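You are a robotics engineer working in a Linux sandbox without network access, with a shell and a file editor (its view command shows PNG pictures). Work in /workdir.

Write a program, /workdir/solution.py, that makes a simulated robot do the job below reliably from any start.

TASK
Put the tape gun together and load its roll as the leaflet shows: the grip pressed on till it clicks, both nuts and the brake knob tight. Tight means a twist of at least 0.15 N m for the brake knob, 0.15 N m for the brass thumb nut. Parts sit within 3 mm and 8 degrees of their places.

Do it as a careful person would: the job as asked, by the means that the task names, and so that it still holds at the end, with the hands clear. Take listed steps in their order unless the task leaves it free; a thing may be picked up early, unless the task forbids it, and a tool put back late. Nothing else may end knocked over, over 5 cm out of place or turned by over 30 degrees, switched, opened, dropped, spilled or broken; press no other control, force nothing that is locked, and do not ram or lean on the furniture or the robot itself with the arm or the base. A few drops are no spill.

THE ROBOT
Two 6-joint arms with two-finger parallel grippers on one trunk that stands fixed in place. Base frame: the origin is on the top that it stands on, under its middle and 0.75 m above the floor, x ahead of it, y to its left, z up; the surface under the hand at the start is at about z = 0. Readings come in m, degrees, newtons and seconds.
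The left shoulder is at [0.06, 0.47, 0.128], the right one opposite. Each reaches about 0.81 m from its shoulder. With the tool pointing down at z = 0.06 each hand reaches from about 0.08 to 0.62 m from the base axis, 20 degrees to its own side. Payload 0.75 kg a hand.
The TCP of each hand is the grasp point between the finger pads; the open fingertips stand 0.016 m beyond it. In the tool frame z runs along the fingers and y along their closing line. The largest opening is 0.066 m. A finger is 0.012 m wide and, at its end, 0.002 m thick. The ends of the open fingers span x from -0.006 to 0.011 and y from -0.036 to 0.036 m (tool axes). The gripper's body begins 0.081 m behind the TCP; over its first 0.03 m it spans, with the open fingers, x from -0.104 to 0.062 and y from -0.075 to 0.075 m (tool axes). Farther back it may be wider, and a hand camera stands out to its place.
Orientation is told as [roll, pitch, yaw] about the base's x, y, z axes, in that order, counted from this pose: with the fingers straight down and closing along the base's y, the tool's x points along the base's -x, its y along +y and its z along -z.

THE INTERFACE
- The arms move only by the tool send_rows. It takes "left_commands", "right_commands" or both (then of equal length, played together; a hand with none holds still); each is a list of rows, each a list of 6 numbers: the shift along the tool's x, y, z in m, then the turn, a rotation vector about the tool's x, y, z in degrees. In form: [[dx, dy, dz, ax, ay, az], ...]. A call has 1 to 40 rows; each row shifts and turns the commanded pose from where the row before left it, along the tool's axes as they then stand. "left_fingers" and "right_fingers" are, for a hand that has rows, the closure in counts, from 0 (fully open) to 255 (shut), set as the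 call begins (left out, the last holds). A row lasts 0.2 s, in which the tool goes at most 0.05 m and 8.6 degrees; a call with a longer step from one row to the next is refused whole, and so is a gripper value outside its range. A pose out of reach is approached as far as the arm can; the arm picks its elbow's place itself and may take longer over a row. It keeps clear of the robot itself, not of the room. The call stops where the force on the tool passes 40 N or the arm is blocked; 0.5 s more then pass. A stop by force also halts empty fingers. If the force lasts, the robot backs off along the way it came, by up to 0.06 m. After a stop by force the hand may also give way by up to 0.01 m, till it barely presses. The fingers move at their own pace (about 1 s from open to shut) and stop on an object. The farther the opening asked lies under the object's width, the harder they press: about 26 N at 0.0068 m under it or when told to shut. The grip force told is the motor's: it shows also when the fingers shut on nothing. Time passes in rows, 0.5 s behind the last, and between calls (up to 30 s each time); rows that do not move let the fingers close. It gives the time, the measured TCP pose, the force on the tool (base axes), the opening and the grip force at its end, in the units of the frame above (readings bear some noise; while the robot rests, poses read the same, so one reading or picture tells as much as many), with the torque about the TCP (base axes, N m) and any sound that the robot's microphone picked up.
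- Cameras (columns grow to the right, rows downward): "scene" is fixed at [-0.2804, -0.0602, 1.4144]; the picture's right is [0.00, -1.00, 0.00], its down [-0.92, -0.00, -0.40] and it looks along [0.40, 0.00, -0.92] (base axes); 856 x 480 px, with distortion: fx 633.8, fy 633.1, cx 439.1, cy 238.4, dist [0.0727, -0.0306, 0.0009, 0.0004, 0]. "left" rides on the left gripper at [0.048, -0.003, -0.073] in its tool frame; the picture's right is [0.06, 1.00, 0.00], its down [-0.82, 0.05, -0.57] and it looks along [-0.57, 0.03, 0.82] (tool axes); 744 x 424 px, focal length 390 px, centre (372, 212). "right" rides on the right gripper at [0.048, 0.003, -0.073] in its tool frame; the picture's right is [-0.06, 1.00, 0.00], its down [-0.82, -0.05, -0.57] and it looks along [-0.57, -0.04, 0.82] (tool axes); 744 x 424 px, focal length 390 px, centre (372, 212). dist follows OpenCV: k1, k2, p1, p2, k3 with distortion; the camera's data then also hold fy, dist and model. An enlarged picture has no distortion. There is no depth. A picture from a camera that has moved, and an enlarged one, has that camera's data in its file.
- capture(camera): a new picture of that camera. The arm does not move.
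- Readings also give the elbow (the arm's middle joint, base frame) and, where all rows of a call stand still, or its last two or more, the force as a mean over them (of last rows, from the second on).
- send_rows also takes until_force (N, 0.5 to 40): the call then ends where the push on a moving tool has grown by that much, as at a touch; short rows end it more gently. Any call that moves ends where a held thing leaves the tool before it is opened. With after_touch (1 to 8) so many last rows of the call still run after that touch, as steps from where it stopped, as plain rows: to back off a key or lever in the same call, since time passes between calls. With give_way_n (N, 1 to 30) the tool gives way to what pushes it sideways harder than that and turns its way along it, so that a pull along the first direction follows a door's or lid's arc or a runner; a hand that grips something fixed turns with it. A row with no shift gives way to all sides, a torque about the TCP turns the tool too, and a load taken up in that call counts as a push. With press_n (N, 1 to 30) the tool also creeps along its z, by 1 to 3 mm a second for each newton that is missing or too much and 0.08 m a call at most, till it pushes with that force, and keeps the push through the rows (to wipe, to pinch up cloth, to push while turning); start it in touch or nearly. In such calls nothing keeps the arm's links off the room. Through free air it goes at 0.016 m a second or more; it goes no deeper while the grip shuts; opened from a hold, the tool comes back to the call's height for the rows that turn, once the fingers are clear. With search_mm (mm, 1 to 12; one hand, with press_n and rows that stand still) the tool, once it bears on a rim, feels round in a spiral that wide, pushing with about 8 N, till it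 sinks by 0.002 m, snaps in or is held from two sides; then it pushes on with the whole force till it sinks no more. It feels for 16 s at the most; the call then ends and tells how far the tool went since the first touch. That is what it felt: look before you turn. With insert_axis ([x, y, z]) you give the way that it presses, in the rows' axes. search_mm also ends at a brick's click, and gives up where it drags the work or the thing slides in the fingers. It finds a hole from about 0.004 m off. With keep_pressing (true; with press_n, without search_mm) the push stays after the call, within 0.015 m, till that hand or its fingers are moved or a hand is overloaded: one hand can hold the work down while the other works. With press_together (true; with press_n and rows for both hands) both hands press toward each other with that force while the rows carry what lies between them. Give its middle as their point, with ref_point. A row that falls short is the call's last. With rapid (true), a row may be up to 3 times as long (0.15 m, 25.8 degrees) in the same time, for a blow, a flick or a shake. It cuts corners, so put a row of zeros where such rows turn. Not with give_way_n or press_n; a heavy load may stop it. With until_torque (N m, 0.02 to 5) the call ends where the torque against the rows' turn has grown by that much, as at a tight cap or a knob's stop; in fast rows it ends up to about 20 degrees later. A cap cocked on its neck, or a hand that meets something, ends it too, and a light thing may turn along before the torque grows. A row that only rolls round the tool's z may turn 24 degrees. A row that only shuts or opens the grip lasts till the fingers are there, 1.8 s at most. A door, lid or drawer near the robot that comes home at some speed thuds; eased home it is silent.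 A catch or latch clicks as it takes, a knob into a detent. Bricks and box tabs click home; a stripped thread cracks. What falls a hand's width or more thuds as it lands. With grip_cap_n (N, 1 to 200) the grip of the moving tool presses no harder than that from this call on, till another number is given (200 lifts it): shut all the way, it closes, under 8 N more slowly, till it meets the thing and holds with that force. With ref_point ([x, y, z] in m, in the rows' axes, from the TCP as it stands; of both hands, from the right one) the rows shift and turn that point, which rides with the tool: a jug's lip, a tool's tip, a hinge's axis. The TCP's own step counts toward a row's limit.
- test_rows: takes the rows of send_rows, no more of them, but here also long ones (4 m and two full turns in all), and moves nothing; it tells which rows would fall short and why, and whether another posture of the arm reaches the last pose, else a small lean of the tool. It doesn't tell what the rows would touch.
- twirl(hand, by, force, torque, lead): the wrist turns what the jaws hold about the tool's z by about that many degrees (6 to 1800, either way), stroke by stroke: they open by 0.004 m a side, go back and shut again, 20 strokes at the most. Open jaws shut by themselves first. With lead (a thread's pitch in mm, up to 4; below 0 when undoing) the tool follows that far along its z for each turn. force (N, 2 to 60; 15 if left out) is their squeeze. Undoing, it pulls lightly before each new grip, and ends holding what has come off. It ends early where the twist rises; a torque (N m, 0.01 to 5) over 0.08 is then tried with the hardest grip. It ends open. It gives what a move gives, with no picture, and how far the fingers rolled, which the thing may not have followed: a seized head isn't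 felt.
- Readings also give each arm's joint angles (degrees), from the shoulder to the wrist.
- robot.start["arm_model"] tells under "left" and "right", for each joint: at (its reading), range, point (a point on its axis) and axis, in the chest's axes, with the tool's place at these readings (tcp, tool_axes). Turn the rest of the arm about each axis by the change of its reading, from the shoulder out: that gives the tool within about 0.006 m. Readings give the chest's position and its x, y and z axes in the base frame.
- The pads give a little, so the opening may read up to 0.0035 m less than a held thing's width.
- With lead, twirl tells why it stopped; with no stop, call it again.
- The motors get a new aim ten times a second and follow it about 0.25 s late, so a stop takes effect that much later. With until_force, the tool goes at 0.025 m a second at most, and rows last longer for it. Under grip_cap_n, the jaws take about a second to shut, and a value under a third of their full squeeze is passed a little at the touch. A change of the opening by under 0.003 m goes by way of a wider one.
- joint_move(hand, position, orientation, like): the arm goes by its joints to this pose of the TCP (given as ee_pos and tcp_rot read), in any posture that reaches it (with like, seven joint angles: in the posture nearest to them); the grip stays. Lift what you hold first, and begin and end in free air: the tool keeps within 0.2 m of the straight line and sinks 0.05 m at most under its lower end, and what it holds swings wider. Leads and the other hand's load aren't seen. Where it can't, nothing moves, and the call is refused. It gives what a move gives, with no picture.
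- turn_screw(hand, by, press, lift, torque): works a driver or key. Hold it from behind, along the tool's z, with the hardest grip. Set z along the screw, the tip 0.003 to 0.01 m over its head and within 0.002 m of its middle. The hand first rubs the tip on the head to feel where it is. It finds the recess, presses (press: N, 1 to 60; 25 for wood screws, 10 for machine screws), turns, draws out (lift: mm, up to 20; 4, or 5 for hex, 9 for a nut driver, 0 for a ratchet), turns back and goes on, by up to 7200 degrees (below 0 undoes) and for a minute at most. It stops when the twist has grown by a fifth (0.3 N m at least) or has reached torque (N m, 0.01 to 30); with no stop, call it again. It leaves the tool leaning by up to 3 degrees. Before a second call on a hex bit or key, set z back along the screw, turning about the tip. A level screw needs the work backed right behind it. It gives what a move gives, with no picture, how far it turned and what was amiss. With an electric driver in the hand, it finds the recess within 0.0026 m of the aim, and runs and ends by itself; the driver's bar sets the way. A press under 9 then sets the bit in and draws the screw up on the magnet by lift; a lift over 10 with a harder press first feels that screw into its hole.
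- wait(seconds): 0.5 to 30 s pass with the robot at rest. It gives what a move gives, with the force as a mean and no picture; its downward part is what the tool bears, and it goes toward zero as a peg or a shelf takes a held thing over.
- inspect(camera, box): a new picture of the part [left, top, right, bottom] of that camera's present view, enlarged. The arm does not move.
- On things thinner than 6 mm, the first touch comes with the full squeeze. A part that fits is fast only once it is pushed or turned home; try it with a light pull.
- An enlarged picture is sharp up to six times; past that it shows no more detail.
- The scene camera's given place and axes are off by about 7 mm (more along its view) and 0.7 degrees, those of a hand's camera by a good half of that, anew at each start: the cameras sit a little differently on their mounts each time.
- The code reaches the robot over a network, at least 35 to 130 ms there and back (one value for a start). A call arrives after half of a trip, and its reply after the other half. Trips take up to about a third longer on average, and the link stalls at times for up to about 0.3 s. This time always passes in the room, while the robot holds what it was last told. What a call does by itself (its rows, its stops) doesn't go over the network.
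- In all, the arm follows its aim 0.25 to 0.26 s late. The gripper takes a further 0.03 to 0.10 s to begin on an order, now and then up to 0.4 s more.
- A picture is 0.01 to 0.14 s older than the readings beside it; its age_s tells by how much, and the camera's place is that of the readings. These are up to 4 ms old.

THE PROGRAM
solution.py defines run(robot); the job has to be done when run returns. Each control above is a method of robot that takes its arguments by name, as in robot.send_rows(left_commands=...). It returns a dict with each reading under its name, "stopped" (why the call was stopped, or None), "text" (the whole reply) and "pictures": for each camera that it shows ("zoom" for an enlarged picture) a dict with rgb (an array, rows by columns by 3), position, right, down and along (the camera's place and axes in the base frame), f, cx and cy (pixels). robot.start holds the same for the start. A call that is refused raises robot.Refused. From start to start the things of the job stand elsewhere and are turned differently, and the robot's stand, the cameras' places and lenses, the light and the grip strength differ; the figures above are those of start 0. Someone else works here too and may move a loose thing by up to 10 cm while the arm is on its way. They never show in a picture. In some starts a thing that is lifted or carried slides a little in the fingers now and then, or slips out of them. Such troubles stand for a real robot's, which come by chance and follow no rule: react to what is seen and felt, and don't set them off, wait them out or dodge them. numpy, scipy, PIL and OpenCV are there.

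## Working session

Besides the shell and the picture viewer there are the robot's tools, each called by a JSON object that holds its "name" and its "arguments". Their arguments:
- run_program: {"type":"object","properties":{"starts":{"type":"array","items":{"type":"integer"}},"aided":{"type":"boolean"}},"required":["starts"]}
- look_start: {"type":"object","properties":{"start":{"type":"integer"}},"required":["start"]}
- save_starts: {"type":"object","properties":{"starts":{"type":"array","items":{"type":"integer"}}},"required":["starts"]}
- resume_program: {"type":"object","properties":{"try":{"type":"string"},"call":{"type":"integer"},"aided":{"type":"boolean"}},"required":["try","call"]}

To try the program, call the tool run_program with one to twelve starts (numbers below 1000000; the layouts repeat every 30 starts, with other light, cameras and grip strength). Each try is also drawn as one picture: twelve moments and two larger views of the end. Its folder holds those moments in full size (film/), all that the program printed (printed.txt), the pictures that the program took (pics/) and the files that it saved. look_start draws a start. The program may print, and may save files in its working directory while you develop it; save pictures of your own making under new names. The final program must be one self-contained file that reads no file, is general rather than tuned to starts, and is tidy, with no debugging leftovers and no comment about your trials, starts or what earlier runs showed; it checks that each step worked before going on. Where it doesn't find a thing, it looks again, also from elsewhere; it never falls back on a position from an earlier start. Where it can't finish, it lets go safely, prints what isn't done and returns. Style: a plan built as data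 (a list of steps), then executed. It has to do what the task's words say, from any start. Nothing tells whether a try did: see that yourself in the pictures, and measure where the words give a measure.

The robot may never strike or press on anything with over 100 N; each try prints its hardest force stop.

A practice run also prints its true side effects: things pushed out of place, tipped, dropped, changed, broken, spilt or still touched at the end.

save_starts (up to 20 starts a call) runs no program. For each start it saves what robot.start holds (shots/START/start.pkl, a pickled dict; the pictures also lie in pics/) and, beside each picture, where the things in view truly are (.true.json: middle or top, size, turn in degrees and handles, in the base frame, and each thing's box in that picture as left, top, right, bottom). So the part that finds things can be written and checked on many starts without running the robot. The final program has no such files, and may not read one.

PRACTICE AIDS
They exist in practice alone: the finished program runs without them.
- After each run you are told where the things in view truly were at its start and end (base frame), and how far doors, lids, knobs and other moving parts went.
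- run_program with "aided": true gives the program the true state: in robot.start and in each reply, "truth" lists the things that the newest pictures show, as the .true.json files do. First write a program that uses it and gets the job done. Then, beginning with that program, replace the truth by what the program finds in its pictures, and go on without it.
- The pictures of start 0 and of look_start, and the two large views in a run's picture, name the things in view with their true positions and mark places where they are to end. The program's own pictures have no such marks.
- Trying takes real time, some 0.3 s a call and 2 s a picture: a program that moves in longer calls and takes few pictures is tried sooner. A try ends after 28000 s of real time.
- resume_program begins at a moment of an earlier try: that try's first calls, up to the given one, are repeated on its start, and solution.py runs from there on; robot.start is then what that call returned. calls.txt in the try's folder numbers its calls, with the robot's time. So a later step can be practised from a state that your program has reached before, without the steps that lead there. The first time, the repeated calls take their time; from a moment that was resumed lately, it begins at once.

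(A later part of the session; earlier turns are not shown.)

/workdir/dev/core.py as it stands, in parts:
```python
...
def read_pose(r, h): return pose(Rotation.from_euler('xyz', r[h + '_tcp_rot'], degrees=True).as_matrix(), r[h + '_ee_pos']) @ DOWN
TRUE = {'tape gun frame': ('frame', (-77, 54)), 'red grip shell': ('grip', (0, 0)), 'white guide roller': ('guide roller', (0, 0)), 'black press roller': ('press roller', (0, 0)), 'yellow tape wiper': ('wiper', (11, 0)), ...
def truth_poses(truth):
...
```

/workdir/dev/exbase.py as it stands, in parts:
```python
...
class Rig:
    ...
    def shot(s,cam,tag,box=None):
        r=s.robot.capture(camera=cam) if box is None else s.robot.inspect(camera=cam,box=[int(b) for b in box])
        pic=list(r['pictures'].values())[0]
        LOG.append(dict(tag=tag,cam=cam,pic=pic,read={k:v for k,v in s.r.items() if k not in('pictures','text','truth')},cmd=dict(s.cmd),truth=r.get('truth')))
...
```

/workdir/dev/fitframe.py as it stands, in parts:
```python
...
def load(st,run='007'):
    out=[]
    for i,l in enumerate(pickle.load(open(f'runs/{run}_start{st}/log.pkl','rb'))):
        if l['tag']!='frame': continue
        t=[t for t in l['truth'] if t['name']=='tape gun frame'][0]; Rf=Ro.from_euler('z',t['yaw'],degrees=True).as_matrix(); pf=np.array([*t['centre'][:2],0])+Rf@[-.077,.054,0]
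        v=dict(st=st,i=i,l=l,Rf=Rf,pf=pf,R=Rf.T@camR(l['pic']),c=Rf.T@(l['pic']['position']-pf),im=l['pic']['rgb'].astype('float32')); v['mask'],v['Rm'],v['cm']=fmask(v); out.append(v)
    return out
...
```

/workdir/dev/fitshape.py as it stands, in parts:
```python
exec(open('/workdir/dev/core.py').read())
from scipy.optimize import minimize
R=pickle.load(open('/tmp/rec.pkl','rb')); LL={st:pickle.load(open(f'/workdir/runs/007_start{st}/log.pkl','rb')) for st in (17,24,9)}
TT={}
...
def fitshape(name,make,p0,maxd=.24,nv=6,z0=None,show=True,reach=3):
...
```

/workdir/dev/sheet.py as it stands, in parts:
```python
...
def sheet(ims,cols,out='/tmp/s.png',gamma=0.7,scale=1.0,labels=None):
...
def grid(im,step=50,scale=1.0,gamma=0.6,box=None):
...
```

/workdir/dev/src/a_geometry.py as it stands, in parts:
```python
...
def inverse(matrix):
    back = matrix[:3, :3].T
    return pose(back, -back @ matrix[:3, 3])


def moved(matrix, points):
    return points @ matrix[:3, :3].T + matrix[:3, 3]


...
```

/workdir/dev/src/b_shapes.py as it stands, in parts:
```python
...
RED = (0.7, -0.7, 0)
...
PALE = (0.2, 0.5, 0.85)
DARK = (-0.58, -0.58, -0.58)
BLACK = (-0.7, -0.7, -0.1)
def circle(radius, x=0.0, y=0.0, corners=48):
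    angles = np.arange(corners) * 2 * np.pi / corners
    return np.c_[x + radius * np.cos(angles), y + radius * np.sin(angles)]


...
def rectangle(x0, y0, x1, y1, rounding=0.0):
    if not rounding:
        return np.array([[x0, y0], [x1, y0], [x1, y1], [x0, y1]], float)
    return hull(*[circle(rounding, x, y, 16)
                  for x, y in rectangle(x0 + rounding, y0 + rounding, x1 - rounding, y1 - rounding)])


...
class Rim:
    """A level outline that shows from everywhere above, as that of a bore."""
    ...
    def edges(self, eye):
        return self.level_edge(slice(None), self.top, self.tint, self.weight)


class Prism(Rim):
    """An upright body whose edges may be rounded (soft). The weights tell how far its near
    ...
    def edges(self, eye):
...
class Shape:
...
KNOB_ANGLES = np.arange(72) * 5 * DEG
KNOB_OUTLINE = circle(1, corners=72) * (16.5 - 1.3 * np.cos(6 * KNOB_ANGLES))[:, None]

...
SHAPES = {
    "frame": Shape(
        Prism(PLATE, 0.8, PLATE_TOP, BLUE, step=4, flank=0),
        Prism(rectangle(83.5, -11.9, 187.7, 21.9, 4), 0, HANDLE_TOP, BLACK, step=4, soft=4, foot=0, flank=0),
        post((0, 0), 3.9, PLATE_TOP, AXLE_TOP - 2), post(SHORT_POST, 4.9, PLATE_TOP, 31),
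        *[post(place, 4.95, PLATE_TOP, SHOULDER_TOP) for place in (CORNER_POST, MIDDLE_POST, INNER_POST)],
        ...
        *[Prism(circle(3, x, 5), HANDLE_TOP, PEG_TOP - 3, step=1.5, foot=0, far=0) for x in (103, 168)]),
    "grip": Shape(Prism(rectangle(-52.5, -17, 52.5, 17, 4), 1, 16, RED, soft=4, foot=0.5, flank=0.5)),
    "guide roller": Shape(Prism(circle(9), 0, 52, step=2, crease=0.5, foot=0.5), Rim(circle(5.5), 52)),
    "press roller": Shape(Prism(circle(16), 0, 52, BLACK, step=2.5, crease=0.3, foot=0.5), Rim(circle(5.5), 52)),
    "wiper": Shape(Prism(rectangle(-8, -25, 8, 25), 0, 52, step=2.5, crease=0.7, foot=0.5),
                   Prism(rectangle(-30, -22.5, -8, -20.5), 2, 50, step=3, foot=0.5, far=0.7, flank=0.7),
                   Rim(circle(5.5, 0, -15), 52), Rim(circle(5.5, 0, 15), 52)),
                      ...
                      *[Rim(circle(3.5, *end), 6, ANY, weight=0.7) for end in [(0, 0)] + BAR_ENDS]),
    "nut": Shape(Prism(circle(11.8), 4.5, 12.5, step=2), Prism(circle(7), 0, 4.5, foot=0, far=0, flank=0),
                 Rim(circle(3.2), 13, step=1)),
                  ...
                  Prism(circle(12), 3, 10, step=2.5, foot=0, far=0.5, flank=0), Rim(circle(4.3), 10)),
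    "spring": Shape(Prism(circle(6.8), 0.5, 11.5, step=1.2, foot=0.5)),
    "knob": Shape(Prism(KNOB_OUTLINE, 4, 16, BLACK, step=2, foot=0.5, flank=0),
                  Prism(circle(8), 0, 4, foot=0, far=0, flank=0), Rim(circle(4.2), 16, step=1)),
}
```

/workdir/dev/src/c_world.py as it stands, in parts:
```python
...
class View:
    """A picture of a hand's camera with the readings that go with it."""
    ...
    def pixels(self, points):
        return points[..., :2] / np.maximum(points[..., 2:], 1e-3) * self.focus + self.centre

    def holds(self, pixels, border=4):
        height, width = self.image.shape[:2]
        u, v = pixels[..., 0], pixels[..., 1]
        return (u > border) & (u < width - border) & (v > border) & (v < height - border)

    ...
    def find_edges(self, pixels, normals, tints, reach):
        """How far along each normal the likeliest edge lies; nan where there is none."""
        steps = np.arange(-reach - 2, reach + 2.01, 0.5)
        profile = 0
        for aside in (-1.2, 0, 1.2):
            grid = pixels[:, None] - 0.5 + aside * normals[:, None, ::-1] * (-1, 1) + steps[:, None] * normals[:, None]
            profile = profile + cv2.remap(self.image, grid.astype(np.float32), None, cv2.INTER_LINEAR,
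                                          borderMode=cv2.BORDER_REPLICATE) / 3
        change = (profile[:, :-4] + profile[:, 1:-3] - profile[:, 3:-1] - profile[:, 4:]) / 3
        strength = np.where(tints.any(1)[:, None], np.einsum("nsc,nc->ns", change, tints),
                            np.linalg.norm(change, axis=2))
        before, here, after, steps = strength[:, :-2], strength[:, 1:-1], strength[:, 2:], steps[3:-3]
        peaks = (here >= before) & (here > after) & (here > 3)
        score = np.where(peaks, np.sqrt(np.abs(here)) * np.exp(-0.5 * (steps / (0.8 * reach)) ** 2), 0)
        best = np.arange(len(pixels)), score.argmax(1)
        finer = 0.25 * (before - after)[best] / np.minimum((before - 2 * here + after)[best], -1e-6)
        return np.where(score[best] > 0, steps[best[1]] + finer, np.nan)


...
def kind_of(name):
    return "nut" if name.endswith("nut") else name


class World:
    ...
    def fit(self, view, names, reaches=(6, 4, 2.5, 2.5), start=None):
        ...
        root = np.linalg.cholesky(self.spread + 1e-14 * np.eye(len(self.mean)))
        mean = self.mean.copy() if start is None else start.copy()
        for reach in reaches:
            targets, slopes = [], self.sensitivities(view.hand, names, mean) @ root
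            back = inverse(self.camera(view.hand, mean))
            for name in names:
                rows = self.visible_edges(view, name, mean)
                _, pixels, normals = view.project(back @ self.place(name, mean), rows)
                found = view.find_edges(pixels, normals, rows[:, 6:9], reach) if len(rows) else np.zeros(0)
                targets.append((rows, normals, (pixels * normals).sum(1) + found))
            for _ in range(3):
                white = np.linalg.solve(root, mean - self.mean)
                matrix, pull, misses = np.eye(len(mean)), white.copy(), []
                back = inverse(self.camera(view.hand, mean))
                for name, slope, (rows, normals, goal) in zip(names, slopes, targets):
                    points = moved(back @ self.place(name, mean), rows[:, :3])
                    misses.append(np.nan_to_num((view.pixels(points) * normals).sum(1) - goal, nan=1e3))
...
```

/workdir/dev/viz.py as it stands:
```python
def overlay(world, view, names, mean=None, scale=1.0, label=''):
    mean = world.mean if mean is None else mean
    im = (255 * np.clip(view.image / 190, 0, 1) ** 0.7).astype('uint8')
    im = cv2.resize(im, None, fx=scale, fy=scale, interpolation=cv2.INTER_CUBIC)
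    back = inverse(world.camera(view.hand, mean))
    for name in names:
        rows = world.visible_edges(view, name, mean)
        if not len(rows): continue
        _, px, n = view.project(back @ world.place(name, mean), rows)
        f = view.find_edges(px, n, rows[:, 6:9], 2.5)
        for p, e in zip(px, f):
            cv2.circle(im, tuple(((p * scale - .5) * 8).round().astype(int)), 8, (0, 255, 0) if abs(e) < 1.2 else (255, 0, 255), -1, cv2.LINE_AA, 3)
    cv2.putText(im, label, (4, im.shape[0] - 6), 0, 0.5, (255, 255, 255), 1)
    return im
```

View /tmp/s.png

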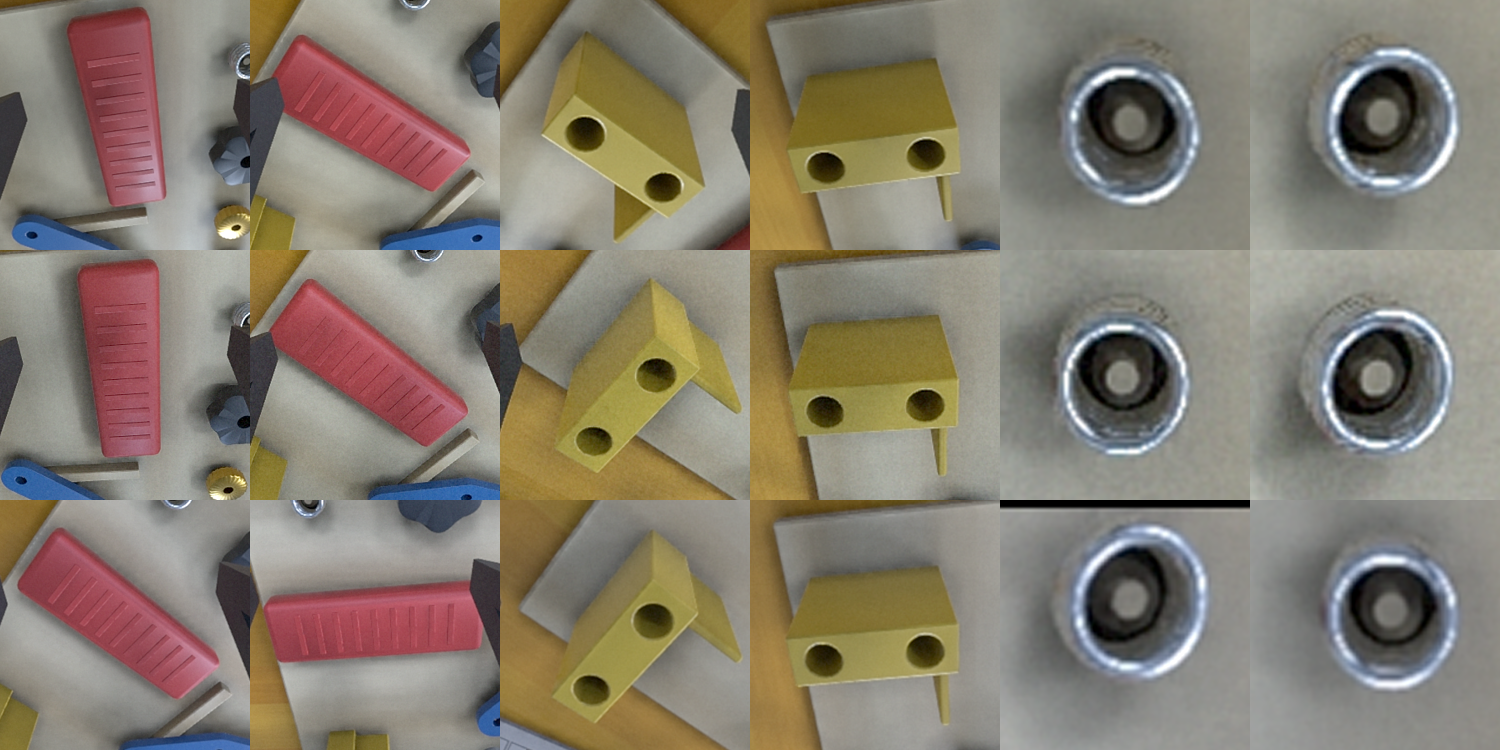

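```bash
cd /workdir; python3 - <<'E'
s=open('dev/src/c_world.py').read()
s=s.replace('''        steps = np.arange(-reach - 2''','''        if not len(pixels):
            return np.zeros(0)
        steps = np.arange(-reach - 2''').replace("reach) if len(rows) else np.zeros(0)","reach)")
open('dev/src/c_world.py','w').write(s)
E
cat > /tmp/f.py <<'E'
exec(open('/workdir/dev/fitshape.py').read())
ims=fitshape('wiper',lambda a,b,h,x,y0,y1,z0,z1,r,s:Shape(Prism(rectangle(-a,-b,a,b),0,h,step=2.5,crease=.7,soft=max(s,0)),Prism(rectangle(x,y0,-a,y1),z0,z1,step=2),Rim(circle(r,0,-15),h),Rim(circle(r,0,15),h)),[8,25,52,-30,-22,-20,2,50,5.5,0])
ims+=fitshape('spring',lambda r0,r1,z:Shape(Rim(circle(r0),z,PALE,step=1),Rim(circle(r1),z,DARK,step=1)),[7,5.4,11.3],reach=2.5)
ims+=fitshape('first nut',lambda r,z0,z1,rh,zh:Shape(Prism(circle(r),z0,z1,step=2),Rim(circle(rh),zh,step=1)),[11.8,4.5,12.5,3.2,13])
ims+=fitshape('knob',lambda r,a,z0,z1,rh,zh:Shape(Prism(circle(1,corners=72)*(r-a*np.cos(6*KNOB_ANGLES))[:,None],z0,z1,BLACK,step=2,flank=0),Rim(circle(rh),zh,step=1)),[16.5,1.3,4,16,4.2,16])
sheet(ims,6,gamma=1)
E
time python3 /tmp/f.py
```

```text
wiper 18 start 0.38650320654142556
wiper 0.2846828273541837 [  8.37  24.75  52.13 -29.88 -21.75 -19.63   2.38  50.38   5.5    0.24] [-0.37 -0.12 -0.12 -0.13 -0.13  0.13  0.   -0.25  0.25]
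spring 18 start 0.6645721415595047
spring 0.29624847863207004 [ 6.12  5.4  11.55] [ 0.12 -1.37 -0.74 -0.25 -0.25  0.38  0.75 -2.12  4.88]
first nut 14 start 0.2663947053722066
first nut 0.13859882386670017 [12.05  4.87 11.75  3.2  12.88] [ 0.12  0.    0.76 -0.37  0.   -0.5   0.25 -0.12  0.37]
knob 18 start 0.24988295863642015
knob 0.15208568326871857 [16.75  1.18  4.38 15.63  4.32 16.13] [-0.12  0.12 -0.25  0.    0.   -0.12  0.   -0.12 -0.63]
real	0m25.918s
user	0m25.334s
sys	0m0.311s
```

View /tmp/s.png

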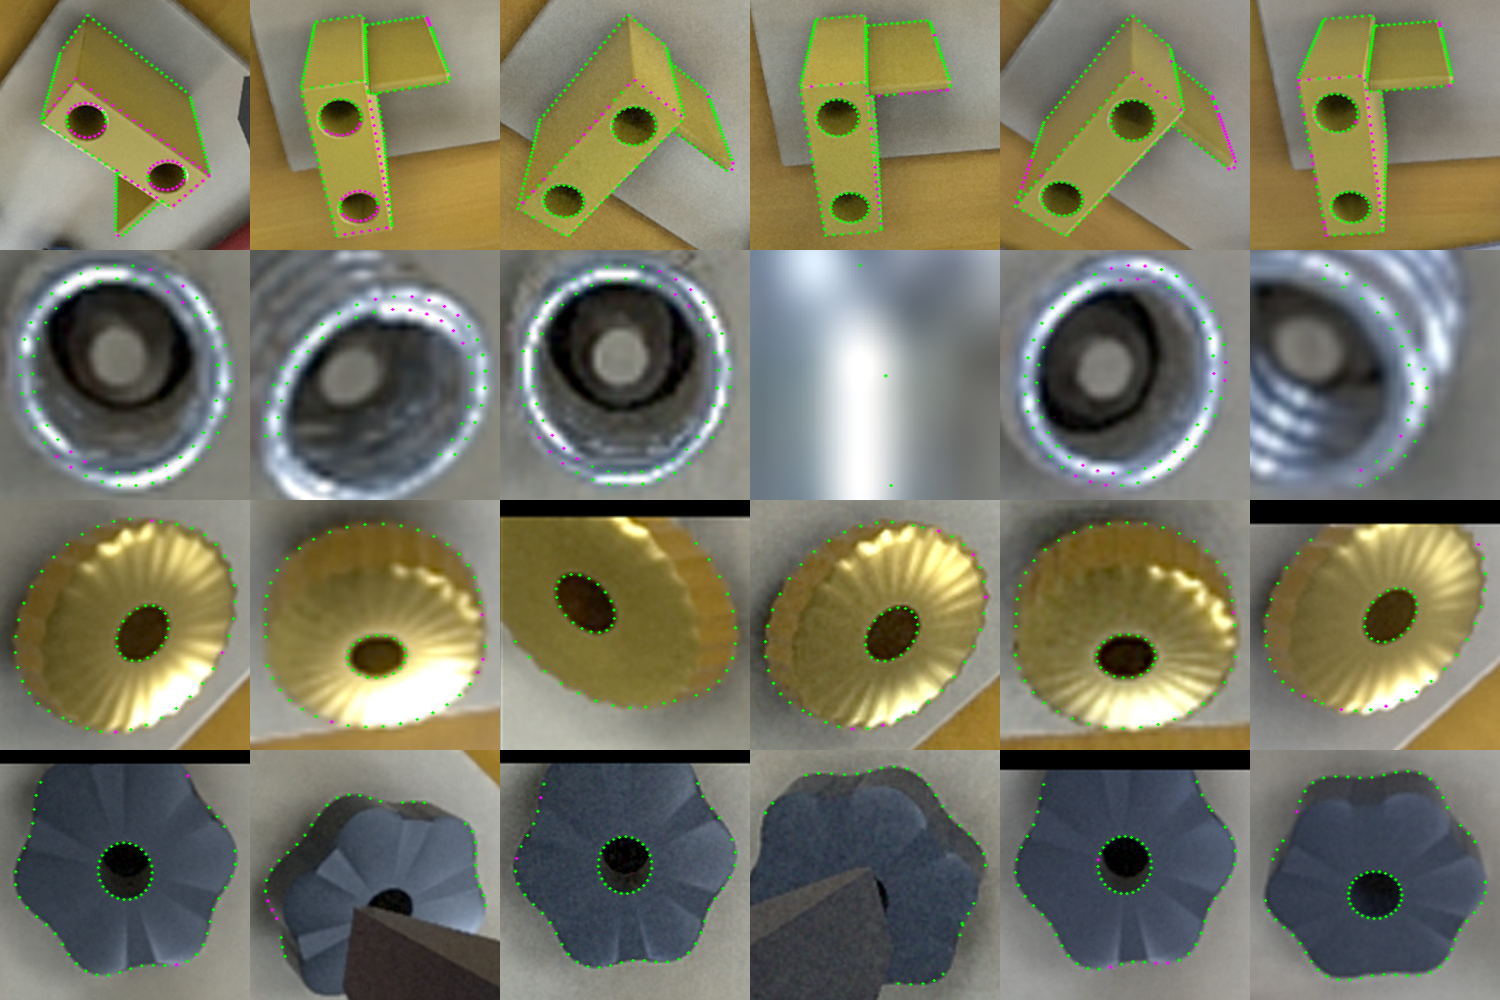

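```bash
cd /workdir; python3 - <<'E'
s=open('dev/src/b_shapes.py').read()
s=s.replace('Prism(rectangle(-52.5, -17, 52.5, 17, 4), 1, 16, RED, soft=4, foot=0.5, flank=0.5)','Prism(rectangle(-52.6, -17, 52.6, 17, 4.5), 0, 16, RED, soft=4.5, flank=0.5)')
s=s.replace('''Prism(rectangle(-8, -25, 8, 25), 0, 52, step=2.5, crease=0.7, foot=0.5),
                   Prism(rectangle(-30, -22.5, -8, -20.5), 2, 50, step=3, foot=0.5, far=0.7, flank=0.7),''','''Prism(rectangle(-8.1, -25, 8.1, 25), 0, 52, step=2.5, soft=0.5, crease=0.2, foot=0.7),
                   Prism(rectangle(-29.9, -21.8, -8, -19.7), 2.2, 50.2, foot=0.5, far=0.5, flank=0.5),''')
s=s.replace('Prism(circle(11.8), 4.5, 12.5, step=2), Prism(circle(7), 0, 4.5,','Prism(circle(12), 4.9, 11.8, step=2), Prism(circle(7), 0, 4.9,')
s=s.replace('(16.5 - 1.3 * np.cos','(16.75 - 1.2 * np.cos').replace('Prism(KNOB_OUTLINE, 4, 16,','Prism(KNOB_OUTLINE, 4.4, 15.6,').replace('Rim(circle(4.2), 16, step=1)','Rim(circle(4.3), 16, step=1)')
s=s.replace('Shape(Prism(circle(6.8), 0.5, 11.5, step=1.2, foot=0.5))','Shape(Prism(circle(6.3), 0, 11.5, PALE, foot=0, far=0, flank=0), Rim(circle(6.3), 11.5, PALE, step=1),\n                    Rim(circle(5.2), 11.5, step=1))')
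open('dev/src/b_shapes.py','w').write(s)
E
python3 /tmp/m.py; cat > /tmp/f.py <<'E'
exec(open('/workdir/dev/fitshape.py').read())
ims=fitshape('wiper',lambda a,b,h,x,y0,y1,z0,z1,r,s,yh:Shape(Prism(rectangle(-a,-b,a,b),0,h,step=2.5,crease=0,soft=max(s,0)),Prism(rectangle(x,y0,-a,y1),z0,z1,step=2),Rim(circle(r,0,-yh),h),Rim(circle(r,0,yh),h)),[8,25,52,-30,-22,-20,2,50,5.5,0.5,15])
ims+=fitshape('spring',lambda r0,r1,z:Shape(Rim(circle(r0),z,PALE,step=1),Rim(circle(r1),z,DARK,step=1)),[6.3,5.2,11.5],reach=2.5)
ims+=fitshape('guide roller',lambda r,z0,z1,rh,zh,s:Shape(Prism(circle(r),z0,z1,step=2,soft=max(s,0)),Rim(circle(rh),zh,step=1)),[9,0,52,5.5,52,0])
ims+=fitshape('press roller',lambda r,z0,z1,rh,zh,s:Shape(Prism(circle(r),z0,z1,BLACK,step=2,soft=max(s,0)),Rim(circle(rh),zh,step=1)),[16,0,52,5.5,52,0])
sheet(ims,6,gamma=1)
E
python3 /tmp/f.py
```

```text
17 13.3 {'frame': 0.94, 'hub': 0.97, 'right': 0.96, 'first nut': 0.98, 'side bar': 0.98, 'spring': 0.92, 'knob': 0.97, 'second nut': 0.98, 'grip': 1.0, 'wiper': 0.93, 'guide roller': 0.98, 'press roller': 1.0, 'left': 0.97, 'washer': 0.9, 'disc': 0.91, 'roll': 0.98}
[-1.8  -0.6   0.35  4.92  0.15  2.47  0.18] [ 1.54 -1.69 -0.53  0.38 -0.43  0.03]
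[ 0.08  0.16 -0.37  0.74  1.22 -1.6   0.  ] [ 0.19 -5.85 -1.25 -0.13  0.28  0.39]
{'frame': [-1.8, -0.0, -0.0], 'washer': [-2.1, -0.5, 0.4], 'hub': [-1.8, -0.8, 0.5], 'roll': [-1.8, -0.8, 0.8], 'disc': [-2.0, -1.7, 0.2], 'spring': [-1.3, -1.0, 0.2], 'press roller': [-1.1, 0.6, 0.9], 'guide roller': [-1.0, 0.1, 1.2], 'wiper': [-1.1, -0.4, 1.8], 'side bar': [-1.1, 0.5, 0.5], 'knob': [-0.8, -0.7, 0.3], 'first nut': [-1.8, -0.4, 0.1], 'second nut': [-1.8, -0.4, 0.2], 'grip': [-1.5, -0.8, 0.9]}
24 11.9 {'frame': 0.94, 'hub': 0.97, 'first nut': 0.98, 'right': 0.95, 'side bar': 0.99, 'spring': 0.88, 'knob': 0.99, 'second nut': 0.98, 'grip': 1.0, 'wiper': 0.95, 'guide roller': 0.98, 'press roller': 1.0, 'left': 0.99, 'washer': 0.95, 'disc': 0.87, 'roll': 0.98}
[-0.28 -0.12  0.21  1.29 -0.75  1.63  0.2 ] [-0.75 -0.58 -4.58  0.25 -0.27 -0.34]
[ 0.13 -0.12  0.02 -0.04  0.    2.93  0.01] [ 0.79 -1.61  2.38  0.02 -0.24  0.23]
{'frame': [-0.4, 1.7, -0.0], 'washer': [-1.3, 1.2, 0.2], 'hub': [-1.0, 0.4, 0.2], 'roll': [-1.0, 0.9, 0.5], 'disc': [-1.4, 0.4, 0.0], 'spring': [-0.9, 1.0, -0.1], 'press roller': [-0.7, 2.3, -0.1], 'guide roller': [-0.5, 2.1, 0.0], 'wiper': [-0.5, 1.6, 0.2], 'side bar': [-1.0, 1.7, 0.1], 'knob': [-0.6, 1.2, 0.2], 'first nut': [-0.6, 1.2, 0.4], 'second nut': [-0.6, 1.3, 0.3], 'grip': [-0.6, 1.7, 0.1]}
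9 10.6 {'frame': 0.33, 'right': 0.96, 'side bar': 0.99, 'first nut': 0.99, 'press roller': 1.0, 'spring': 0.91, 'knob': 0.97, 'second nut': 0.98, 'grip': 1.0, 'guide roller': 0.98, 'wiper': 0.92, 'hub': 0.12, 'left': 0.95, 'disc': 0.08, 'roll': 0.14, 'washer': 0.04}
[ 0.13  0.34 -0.43 -1.38  1.16  0.93 -0.25] [ 4.17  2.42  0.81 -0.15 -0.27  0.02]
[-0.83 -0.14  2.15  3.95  1.52  0.43 -2.12] [ 2.75 -0.33  7.47  0.16  0.33 -0.1 ]
{'frame': [1.1, 0.1, -0.0], 'washer': [-0.5, -0.4, -0.2], 'hub': [-0.3, 0.5, 0.4], 'roll': [0.1, 0.2, -0.0], 'disc': [-0.1, -0.2, -0.1], 'spring': [0.3, -2.5, -0.3], 'press roller': [1.8, -1.1, 0.0], 'guide roller': [1.9, -1.0, 0.1], 'wiper': [1.4, -1.4, 0.3], 'side bar': [0.5, -1.4, -0.2], 'knob': [0.8, -1.4, -0.3], 'first nut': [0.5, -1.5, -0.2], 'second nut': [0.6, -1.6, -0.2], 'grip': [1.3, -2.1, 0.1]}
wiper 18 start 0.38510157860423955
wiper 0.2172563268520186 [  8.37  24.75  52.25 -29.63 -21.75 -19.38   2.62  49.76   5.5    0.24  15.  ] [-0.25  0.    0.   -0.12  0.    0.   -0.13 -0.12  0.01]
spring 15 start 0.33049245965253005
spring 0.2716422456219465 [ 6.17  5.33 11.5 ] [ 0.    0.    0.75  0.    0.    1.12 -0.12  0.    1.25]
guide roller 18 start 0.23652355721866475
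guide roller 0.1349422904029827 [ 9.12  0.37 52.    5.5  51.62  0.36] [-0.25  0.13 -2.01  0.    0.    1.62  0.    0.    0.49]Traceback (most recent call last):
  File "/tmp/f.py", line 4, in <module>
    ims+=fitshape('guide roller',lambda r,z0,z1,rh,zh,s:Shape(Prism(circle(r),z0,z1,step=2,soft=max(s,0)),Rim(circle(rh),zh,step=1)),[9,0,52,5.5,52,0])
         ~~~~~~~~^^^^^^^^^^^^^^^^^^^^^^^^^^^^^^^^^^^^^^^^^^^^^^^^^^^^^^^^^^^^^^^^^^^^^^^^^^^^^^^^^^^^^^^^^^^^^^^^^^^^^^^^^^^^^^^^^^^^^^^^^^^^^^^^^^^^^^
  File "<string>", line 44, in fitshape
    return umr_maximum(a, axis, None, out, keepdims, initial, where)
ValueError: zero-size array to reduction operation maximum which has no identity
```

View /tmp/s.png

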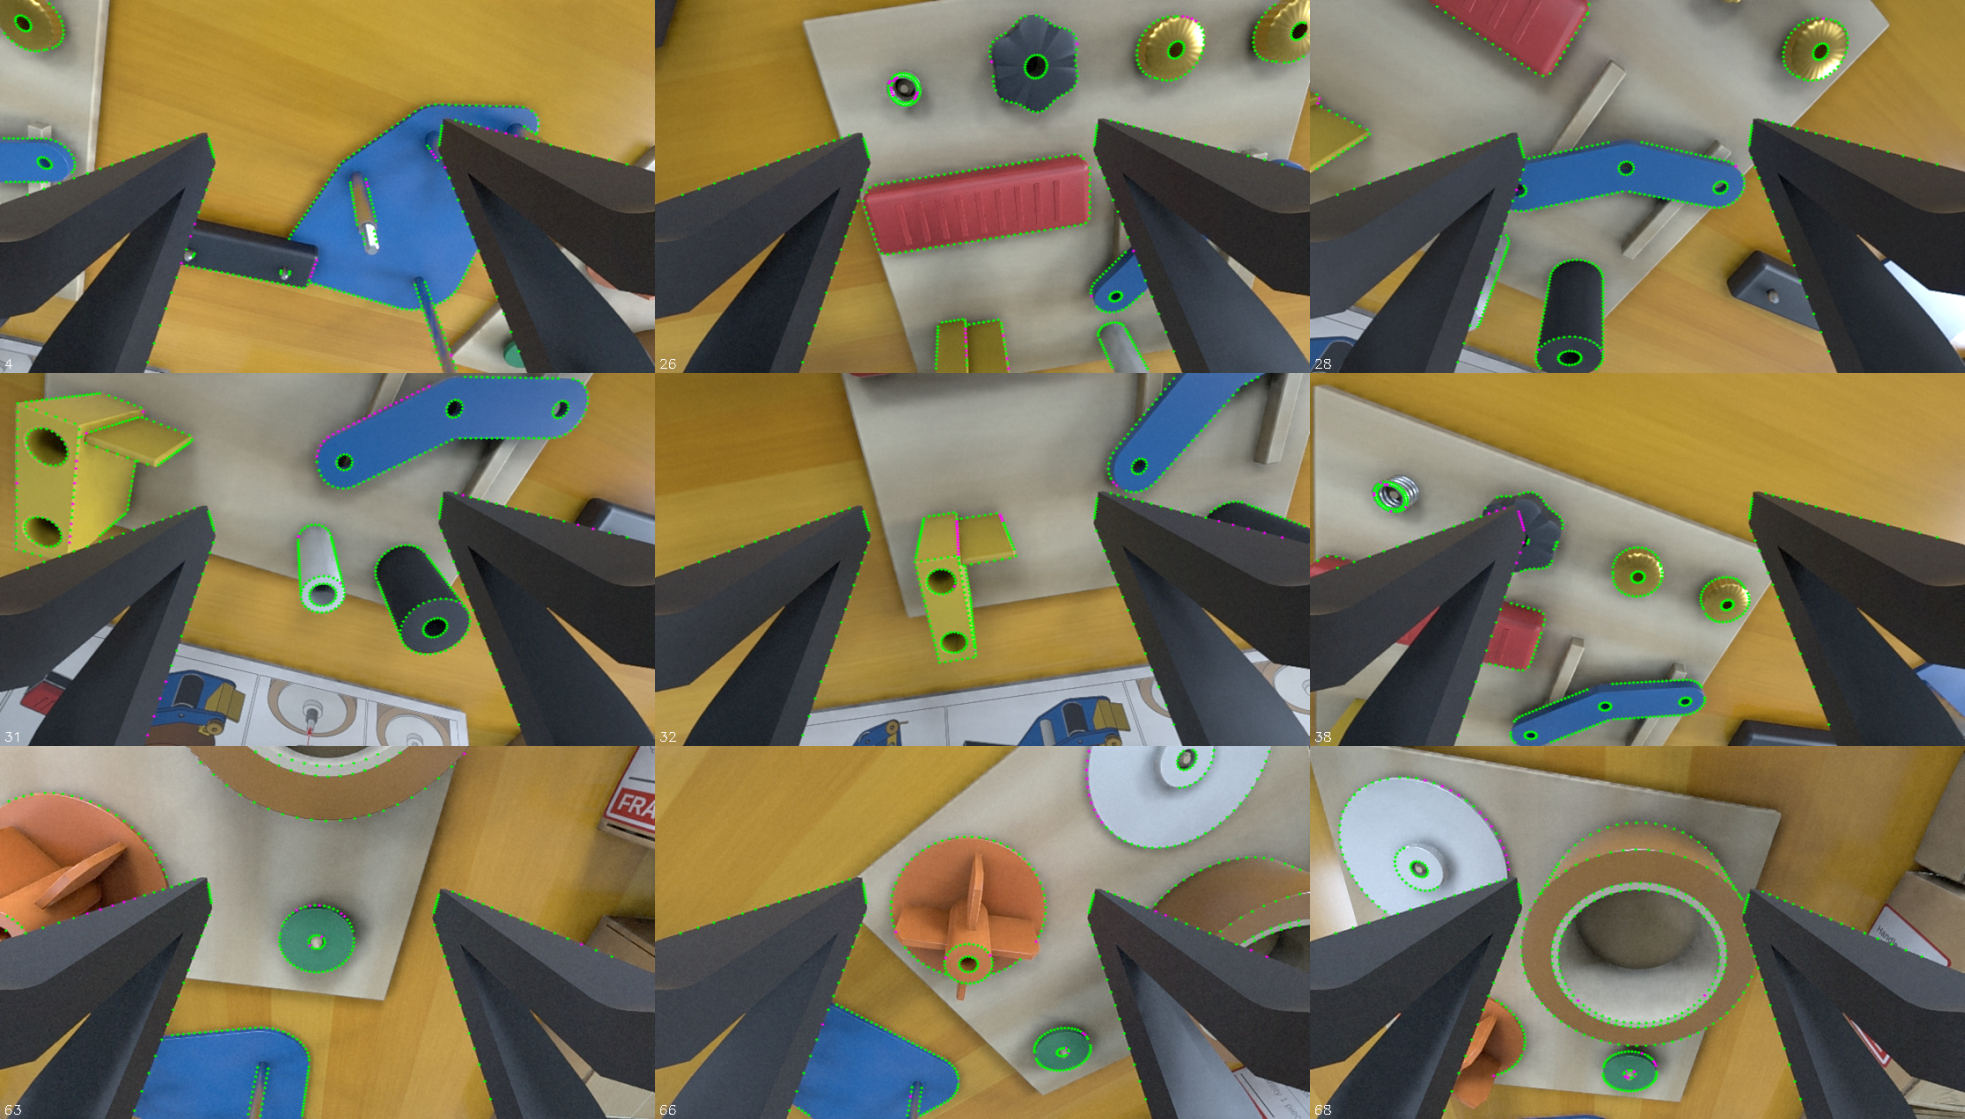

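```bash
cd /workdir; python3 - <<'E'
s=open('dev/src/b_shapes.py').read()
s=s.replace('Prism(rectangle(-8.1, -25, 8.1, 25), 0, 52, step=2.5, soft=0.5, crease=0.2, foot=0.7)','Prism(rectangle(-8.3, -24.8, 8.3, 24.8), 0, 52.2, step=2.5, soft=0.3, crease=0.2, foot=0.7)').replace('rectangle(-29.9, -21.8, -8, -19.7), 2.2, 50.2,','rectangle(-29.7, -21.8, -8, -19.5), 2.5, 49.8,')
s=s.replace('Prism(circle(9), 0, 52, step=2, crease=0.5, foot=0.5), Rim(circle(5.5), 52))','Prism(circle(9.1), 0, 52, step=2, soft=0.4, crease=0.3, foot=0.5), Rim(circle(5.5), 51.7))')
open('dev/src/b_shapes.py','w').write(s)
E
cat > /tmp/c.py <<'E'
exec(open('/workdir/dev/core.py').read())
R=pickle.load(open('/tmp/rec.pkl','rb')); LL={st:pickle.load(open(f'/workdir/runs/007_start{st}/log.pkl','rb')) for st in (17,24,9)}
RING={'frame':(20,3.8),'grip':(8,16),'guide roller':(7.3,52),'press roller':(11,52),'wiper':(5,52),'side bar':(7.5,6),'nut':(8,12.5),'washer':(12,4),'hub':(7.7,53),'roll':(48,48),'disc':(28,3),'spring':(5.8,11.5),'knob':(10,16)}
C={}
def feat(c): c=np.log(c+3); return np.array([c[0]-c[1],c[2]-c[1],c.mean()-np.log(80)])
for r in R:
    if r[0]==9 and r[3]=='left': continue
    v=View(r[3],LL[r[0]][r[1]]['pic'],.066)
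    for n,P in r[5].items():
        k=kind_of(n); 
        if len(r[6][n])<.6*len(SHAPES[k].edges(inverse(P)[:3,:3]@r[4][:3,3]+inverse(P)[:3,3])): continue
        px=v.pixels(moved(inverse(r[4])@P,np.c_[circle(RING[k][0],corners=8),np.full(8,RING[k][1])]*MM))
        if v.holds(px).all(): C.setdefault(k,[]).append(feat(np.median(v.image[px[:,1].astype(int),px[:,0].astype(int)],0)))
for k,c in C.items(): print(k.ljust(13),len(c),np.median(c,0),np.percentile(c,3,0),np.percentile(c,97,0))
C={}
for st in range(30):
    S=pickle.load(open(f'shots/{st}/start.pkl','rb')); p=S['pictures']['scene']; tr=json.load(open(f'shots/{st}/pics/000_scene.true.json'))
    im=p['rgb'].astype(float)
    for t in tr:
        if t['name'] in('white retaining disc','red grip shell','green brake washer','orange roll hub','brake knob','yellow tape wiper','brass thumb nut'):
            b=t['box']; w,h=b[2]-b[0],b[3]-b[1]; c=im[b[1]+h//3:b[3]-h//3,b[0]+w//3:b[2]-w//3].reshape(-1,3)
            if len(c): C.setdefault(t['name'],[]).append(feat(np.median(c,0)))
for k,c in C.items(): print(k.ljust(22),len(c),np.median(c,0),np.percentile(c,7,0),np.percentile(c,93,0))
ims=[pickle.load(open(f'shots/{st}/start.pkl','rb'))['pictures']['left']['rgb'] for st in range(30)]
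sheet(ims,6,gamma=1,scale=.33)
E
python3 /tmp/c.py
```

```text
frame         73 [-0.82  0.68 -0.36] [-1.01  0.09 -1.04] [-0.14  0.72  0.06]
nut           60 [ 0.15 -0.84 -0.38] [ 0.11 -1.01 -0.65] [ 0.18 -0.47  0.37]
spring        28 [-0.1   0.11  0.47] [-0.13  0.07  0.28] [-0.06  0.19  0.68]
side bar      46 [-0.85  0.67 -0.43] [-1.06  0.45 -0.59] [-0.3   0.72  0.12]
knob          25 [-0.18  0.23 -0.83] [-0.22  0.19 -0.95] [-0.14  0.28 -0.32]
grip          35 [ 1.02  0.14 -0.38] [ 0.78  0.07 -0.64] [ 1.17  0.23 -0.18]
guide roller  28 [-0.12  0.13  0.5 ] [-0.14  0.1   0.17] [-0.11  0.18  0.72]
wiper         25 [ 0.09 -0.94 -0.13] [ 0.07 -1.12 -0.23] [ 0.1  -0.7   0.04]
press roller  12 [-0.16  0.23 -0.79] [-0.22  0.19 -1.18] [-0.13  0.27 -0.2 ]
hub           13 [ 0.59 -0.54 -0.1 ] [ 0.55 -0.6  -0.16] [ 0.61 -0.44  0.01]
disc          15 [-0.12  0.12  0.56] [-0.13  0.12  0.53] [-0.11  0.15  0.59]
washer        16 [-0.94 -0.23 -0.42] [-0.96 -0.26 -0.59] [-0.89 -0.21 -0.35]
roll          14 [ 0.31 -0.47 -0.36] [ 0.29 -0.54 -0.45] [ 0.33 -0.37 -0.29]Traceback (most recent call last):
  File "/tmp/c.py", line 20, in <module>
    if t['name'] in('white retaining disc','red grip shell','green brake washer','orange roll hub','brake knob','yellow tape wiper','brass thumb nut'):
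       ~^^^^^^^^
TypeError: string indices must be integers, not 'str'
```

View /tmp/s.png

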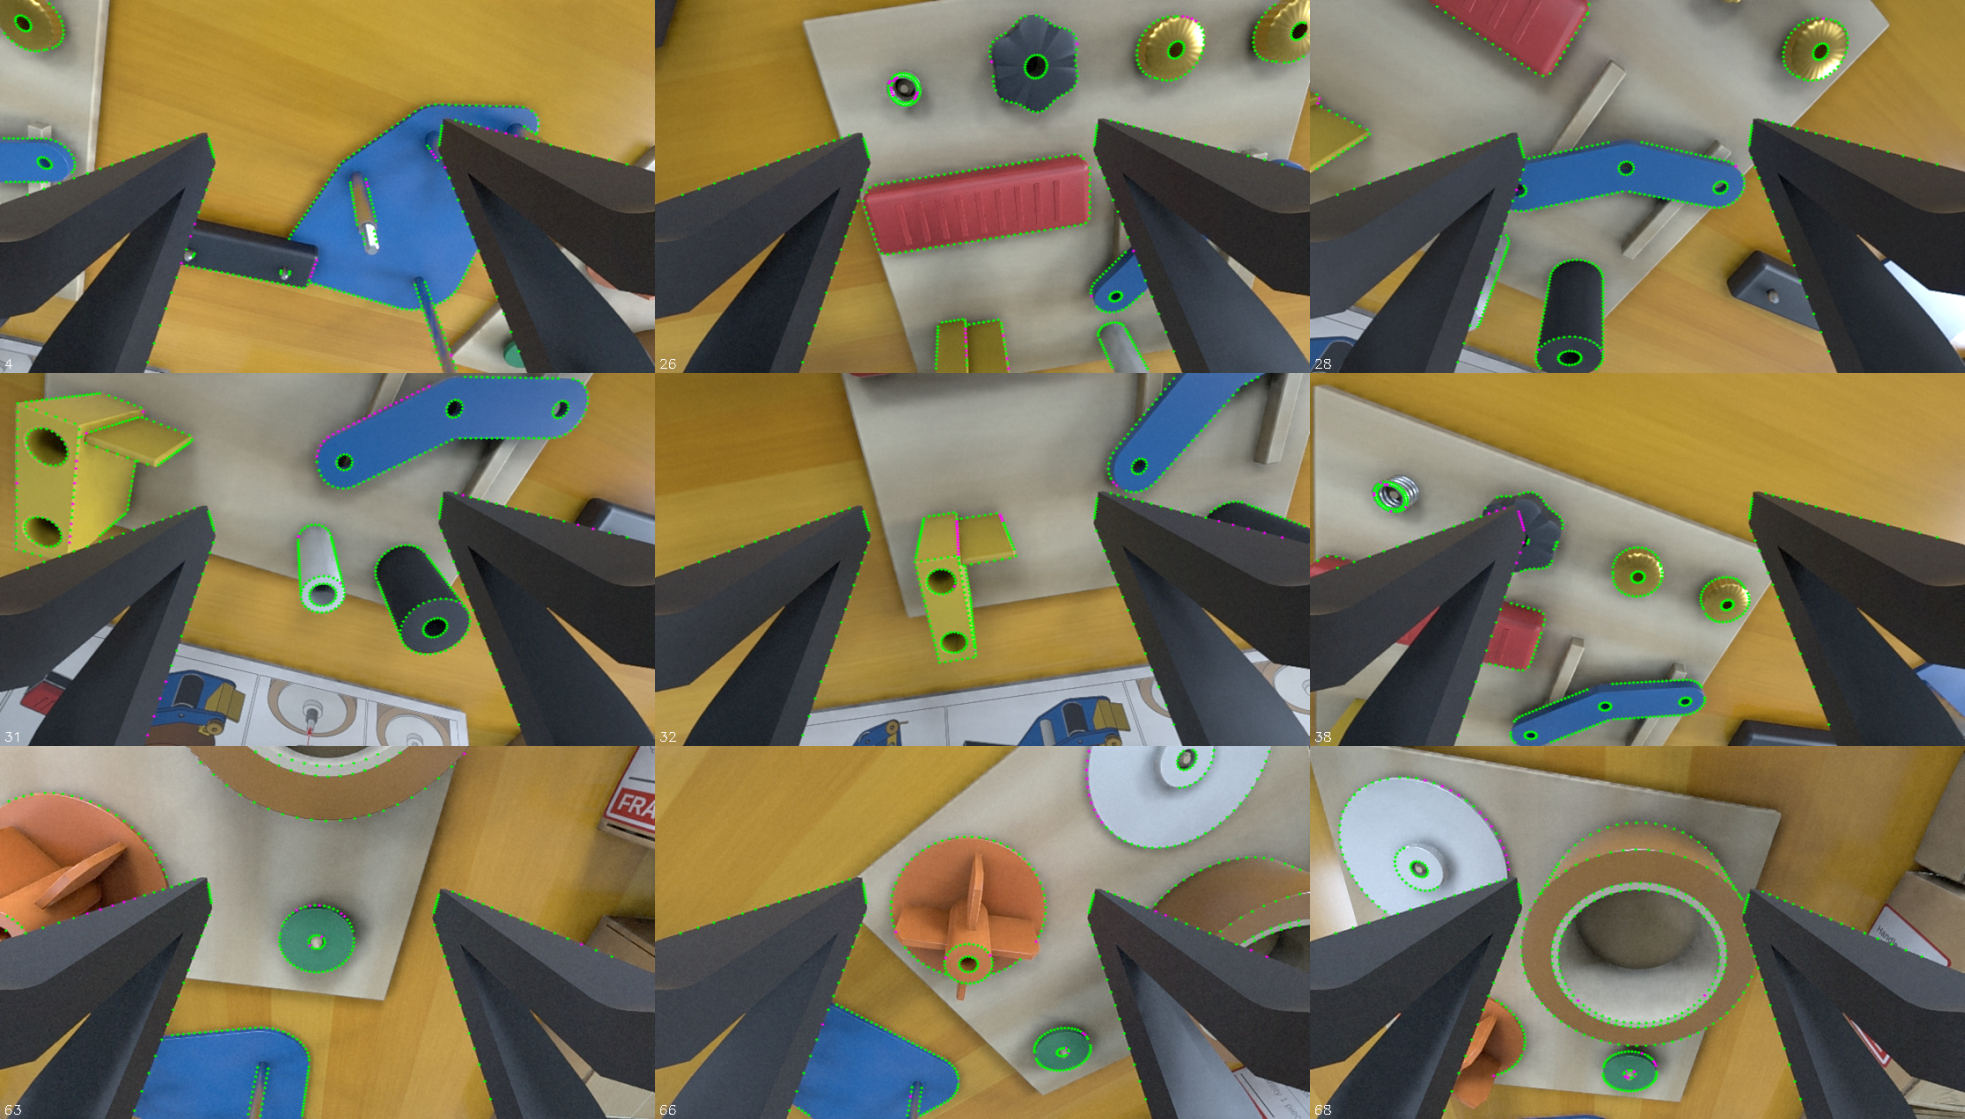

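```bash
cd /workdir; cat > /tmp/c.py <<'E'
exec(open('/workdir/dev/core.py').read())
def feat(c): c=np.log(c+3); return np.array([c[0]-c[1],c[2]-c[1],c.mean()-np.log(80)])
C={}
for st in range(30):
    S=pickle.load(open(f'shots/{st}/start.pkl','rb')); p=S['pictures']['scene']; tr=json.load(open(f'shots/{st}/pics/000_scene.true.json'))['things']
    im=p['rgb'].astype(float); im*=80/np.percentile(im.mean(2),75)
    for t in tr:
        if t['name'] in('white retaining disc','red grip shell','green brake washer','orange roll hub','brake knob','yellow tape wiper','brass thumb nut'):
            b=t['box']; w,h=b[2]-b[0],b[3]-b[1]; c=im[b[1]+h//3:b[3]-h//3,b[0]+w//3:b[2]-w//3].reshape(-1,3)
            if len(c): C.setdefault(t['name'],[]).append(feat(np.median(c,0)))
for k,c in C.items(): print(k.ljust(22),len(c),np.median(c,0),np.percentile(c,7,0),np.percentile(c,93,0))
ims=[pickle.load(open(f'shots/{st}/start.pkl','rb'))['pictures']['left']['rgb'] for st in range(30)]
sheet(ims,6,gamma=1,scale=.3)
E
python3 /tmp/c.py
```

```text
Traceback (most recent call last):
  File "/tmp/c.py", line 9, in <module>
    b=t['box']; w,h=b[2]-b[0],b[3]-b[1]; c=im[b[1]+h//3:b[3]-h//3,b[0]+w//3:b[2]-w//3].reshape(-1,3)
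      ~^^^^^^^
KeyError: 'box'
```

```bash
cd /workdir; sed -i "s/if t\['name'\] in(/if 'box' in t and t['name'] in(/" /tmp/c.py; python3 /tmp/c.py
```

```text
green brake washer     28 [-0.8  -0.25 -0.71] [-0.89 -0.31 -0.84] [-0.63 -0.19 -0.53]
orange roll hub        30 [ 0.73 -0.81 -0.96] [ 0.68 -0.92 -1.46] [ 0.84 -0.65 -0.68]
white retaining disc   30 [-0.11  0.1   0.14] [-0.15  0.05 -0.96] [-0.05  0.15  0.36]
yellow tape wiper      30 [ 0.12 -1.11 -0.49] [ 0.08 -1.35 -1.  ] [ 0.22 -0.72 -0.19]
brake knob             29 [-0.19  0.2  -1.23] [-0.24  0.15 -1.48] [-0.13  0.25 -1.03]
brass thumb nut        59 [ 0.15 -0.98 -0.97] [ 0.12 -1.14 -1.23] [ 0.26 -0.81 -0.8 ]
red grip shell         30 [ 1.09  0.1  -0.69] [ 0.96  0.04 -0.78] [ 1.16  0.14 -0.49]
```

```bash
cd /workdir; python3 - <<'E'
exec(open('/workdir/dev/core.py').read())
from sheet import grid
S=pickle.load(open('shots/0/start.pkl','rb')); p=S['pictures']['scene']
a=grid(p['rgb'],20,3,0.6,(450,60,700,230))
L=pickle.load(open('runs/007_start17/log.pkl','rb'))
b=[l for l in L if l['cam']=='scene'][0]['pic']['rgb']
sheet([a,(255*(b/255)**.6).astype('uint8')],2,gamma=1)
print({k:v for k,v in p.items() if k!='rgb'})
for st in range(30):
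    tr=json.load(open(f'shots/{st}/pics/000_scene.true.json'))['things']
    print(st,[ (t['name'],t['centre'],t.get('size')) for t in tr if t['name'] not in TRUE and 'board' not in t['name'] and 'lid' not in t['name']], max(t['centre'][0] for t in tr if t['name'] in TRUE and t['centre'][1]<-.1))
E
```

```text
{'position': array([-0.28, -0.06,  1.41]), 'right': array([ 0., -1.,  0.]), 'down': array([-0.92, -0.  , -0.4 ]), 'along': array([ 0.4 ,  0.  , -0.92]), 'f': 633.8, 'cx': 439.1, 'cy': 238.4, 'fy': 633.1, 'dist': array([ 0.07, -0.03,  0.  ,  0.  ,  0.  ]), 'model': 'radial', 'age_s': 0.039}
0 [] 0.374
1 [('tape gun leaflet', [0.526, -0.344, 0.133], [0.42, 0.193, 0.265])] 0.373
2 [('tape gun leaflet', [0.535, -0.288, 0.133], [0.42, 0.193, 0.265])] 0.373
3 [] 0.375
4 [] 0.379
5 [('tape gun leaflet', [0.56, -0.264, 0.133], [0.42, 0.193, 0.265])] 0.367
6 [('tape gun leaflet', [0.531, -0.25, 0.133], [0.42, 0.193, 0.265])] 0.377
7 [('tape gun leaflet', [0.544, -0.26, 0.133], [0.42, 0.193, 0.265])] 0.364
8 [] 0.365
9 [] 0.347
10 [] 0.355
11 [('tape gun leaflet', [0.527, -0.248, 0.133], [0.42, 0.193, 0.265])] 0.36
12 [] 0.373
13 [] 0.358
14 [] 0.365
15 [] 0.362
16 [('tape gun leaflet', [0.529, -0.358, 0.133], [0.42, 0.193, 0.265])] 0.357
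17 [('tape gun leaflet', [0.561, -0.294, 0.133], [0.42, 0.193, 0.265])] 0.372
18 [] 0.357
19 [('tape gun leaflet', [0.562, -0.261, 0.133], [0.42, 0.193, 0.265])] 0.366
20 [] 0.356
21 [('tape gun leaflet', [0.538, -0.259, 0.133], [0.42, 0.193, 0.265])] 0.365
22 [] 0.365
23 [('tape gun leaflet', [0.568, -0.264, 0.133], [0.42, 0.193, 0.265])] 0.368
24 [] 0.375
25 [] 0.353
26 [('tape gun leaflet', [0.556, -0.327, 0.133], [0.42, 0.193, 0.265])] 0.373
27 [('tape gun leaflet', [0.535, -0.356, 0.133], [0.42, 0.193, 0.265])] 0.373
28 [('tape gun leaflet', [0.532, -0.306, 0.133], [0.42, 0.193, 0.265])] 0.356
29 [('tape gun leaflet', [0.523, -0.245, 0.133], [0.42, 0.193, 0.265])] 0.366
```

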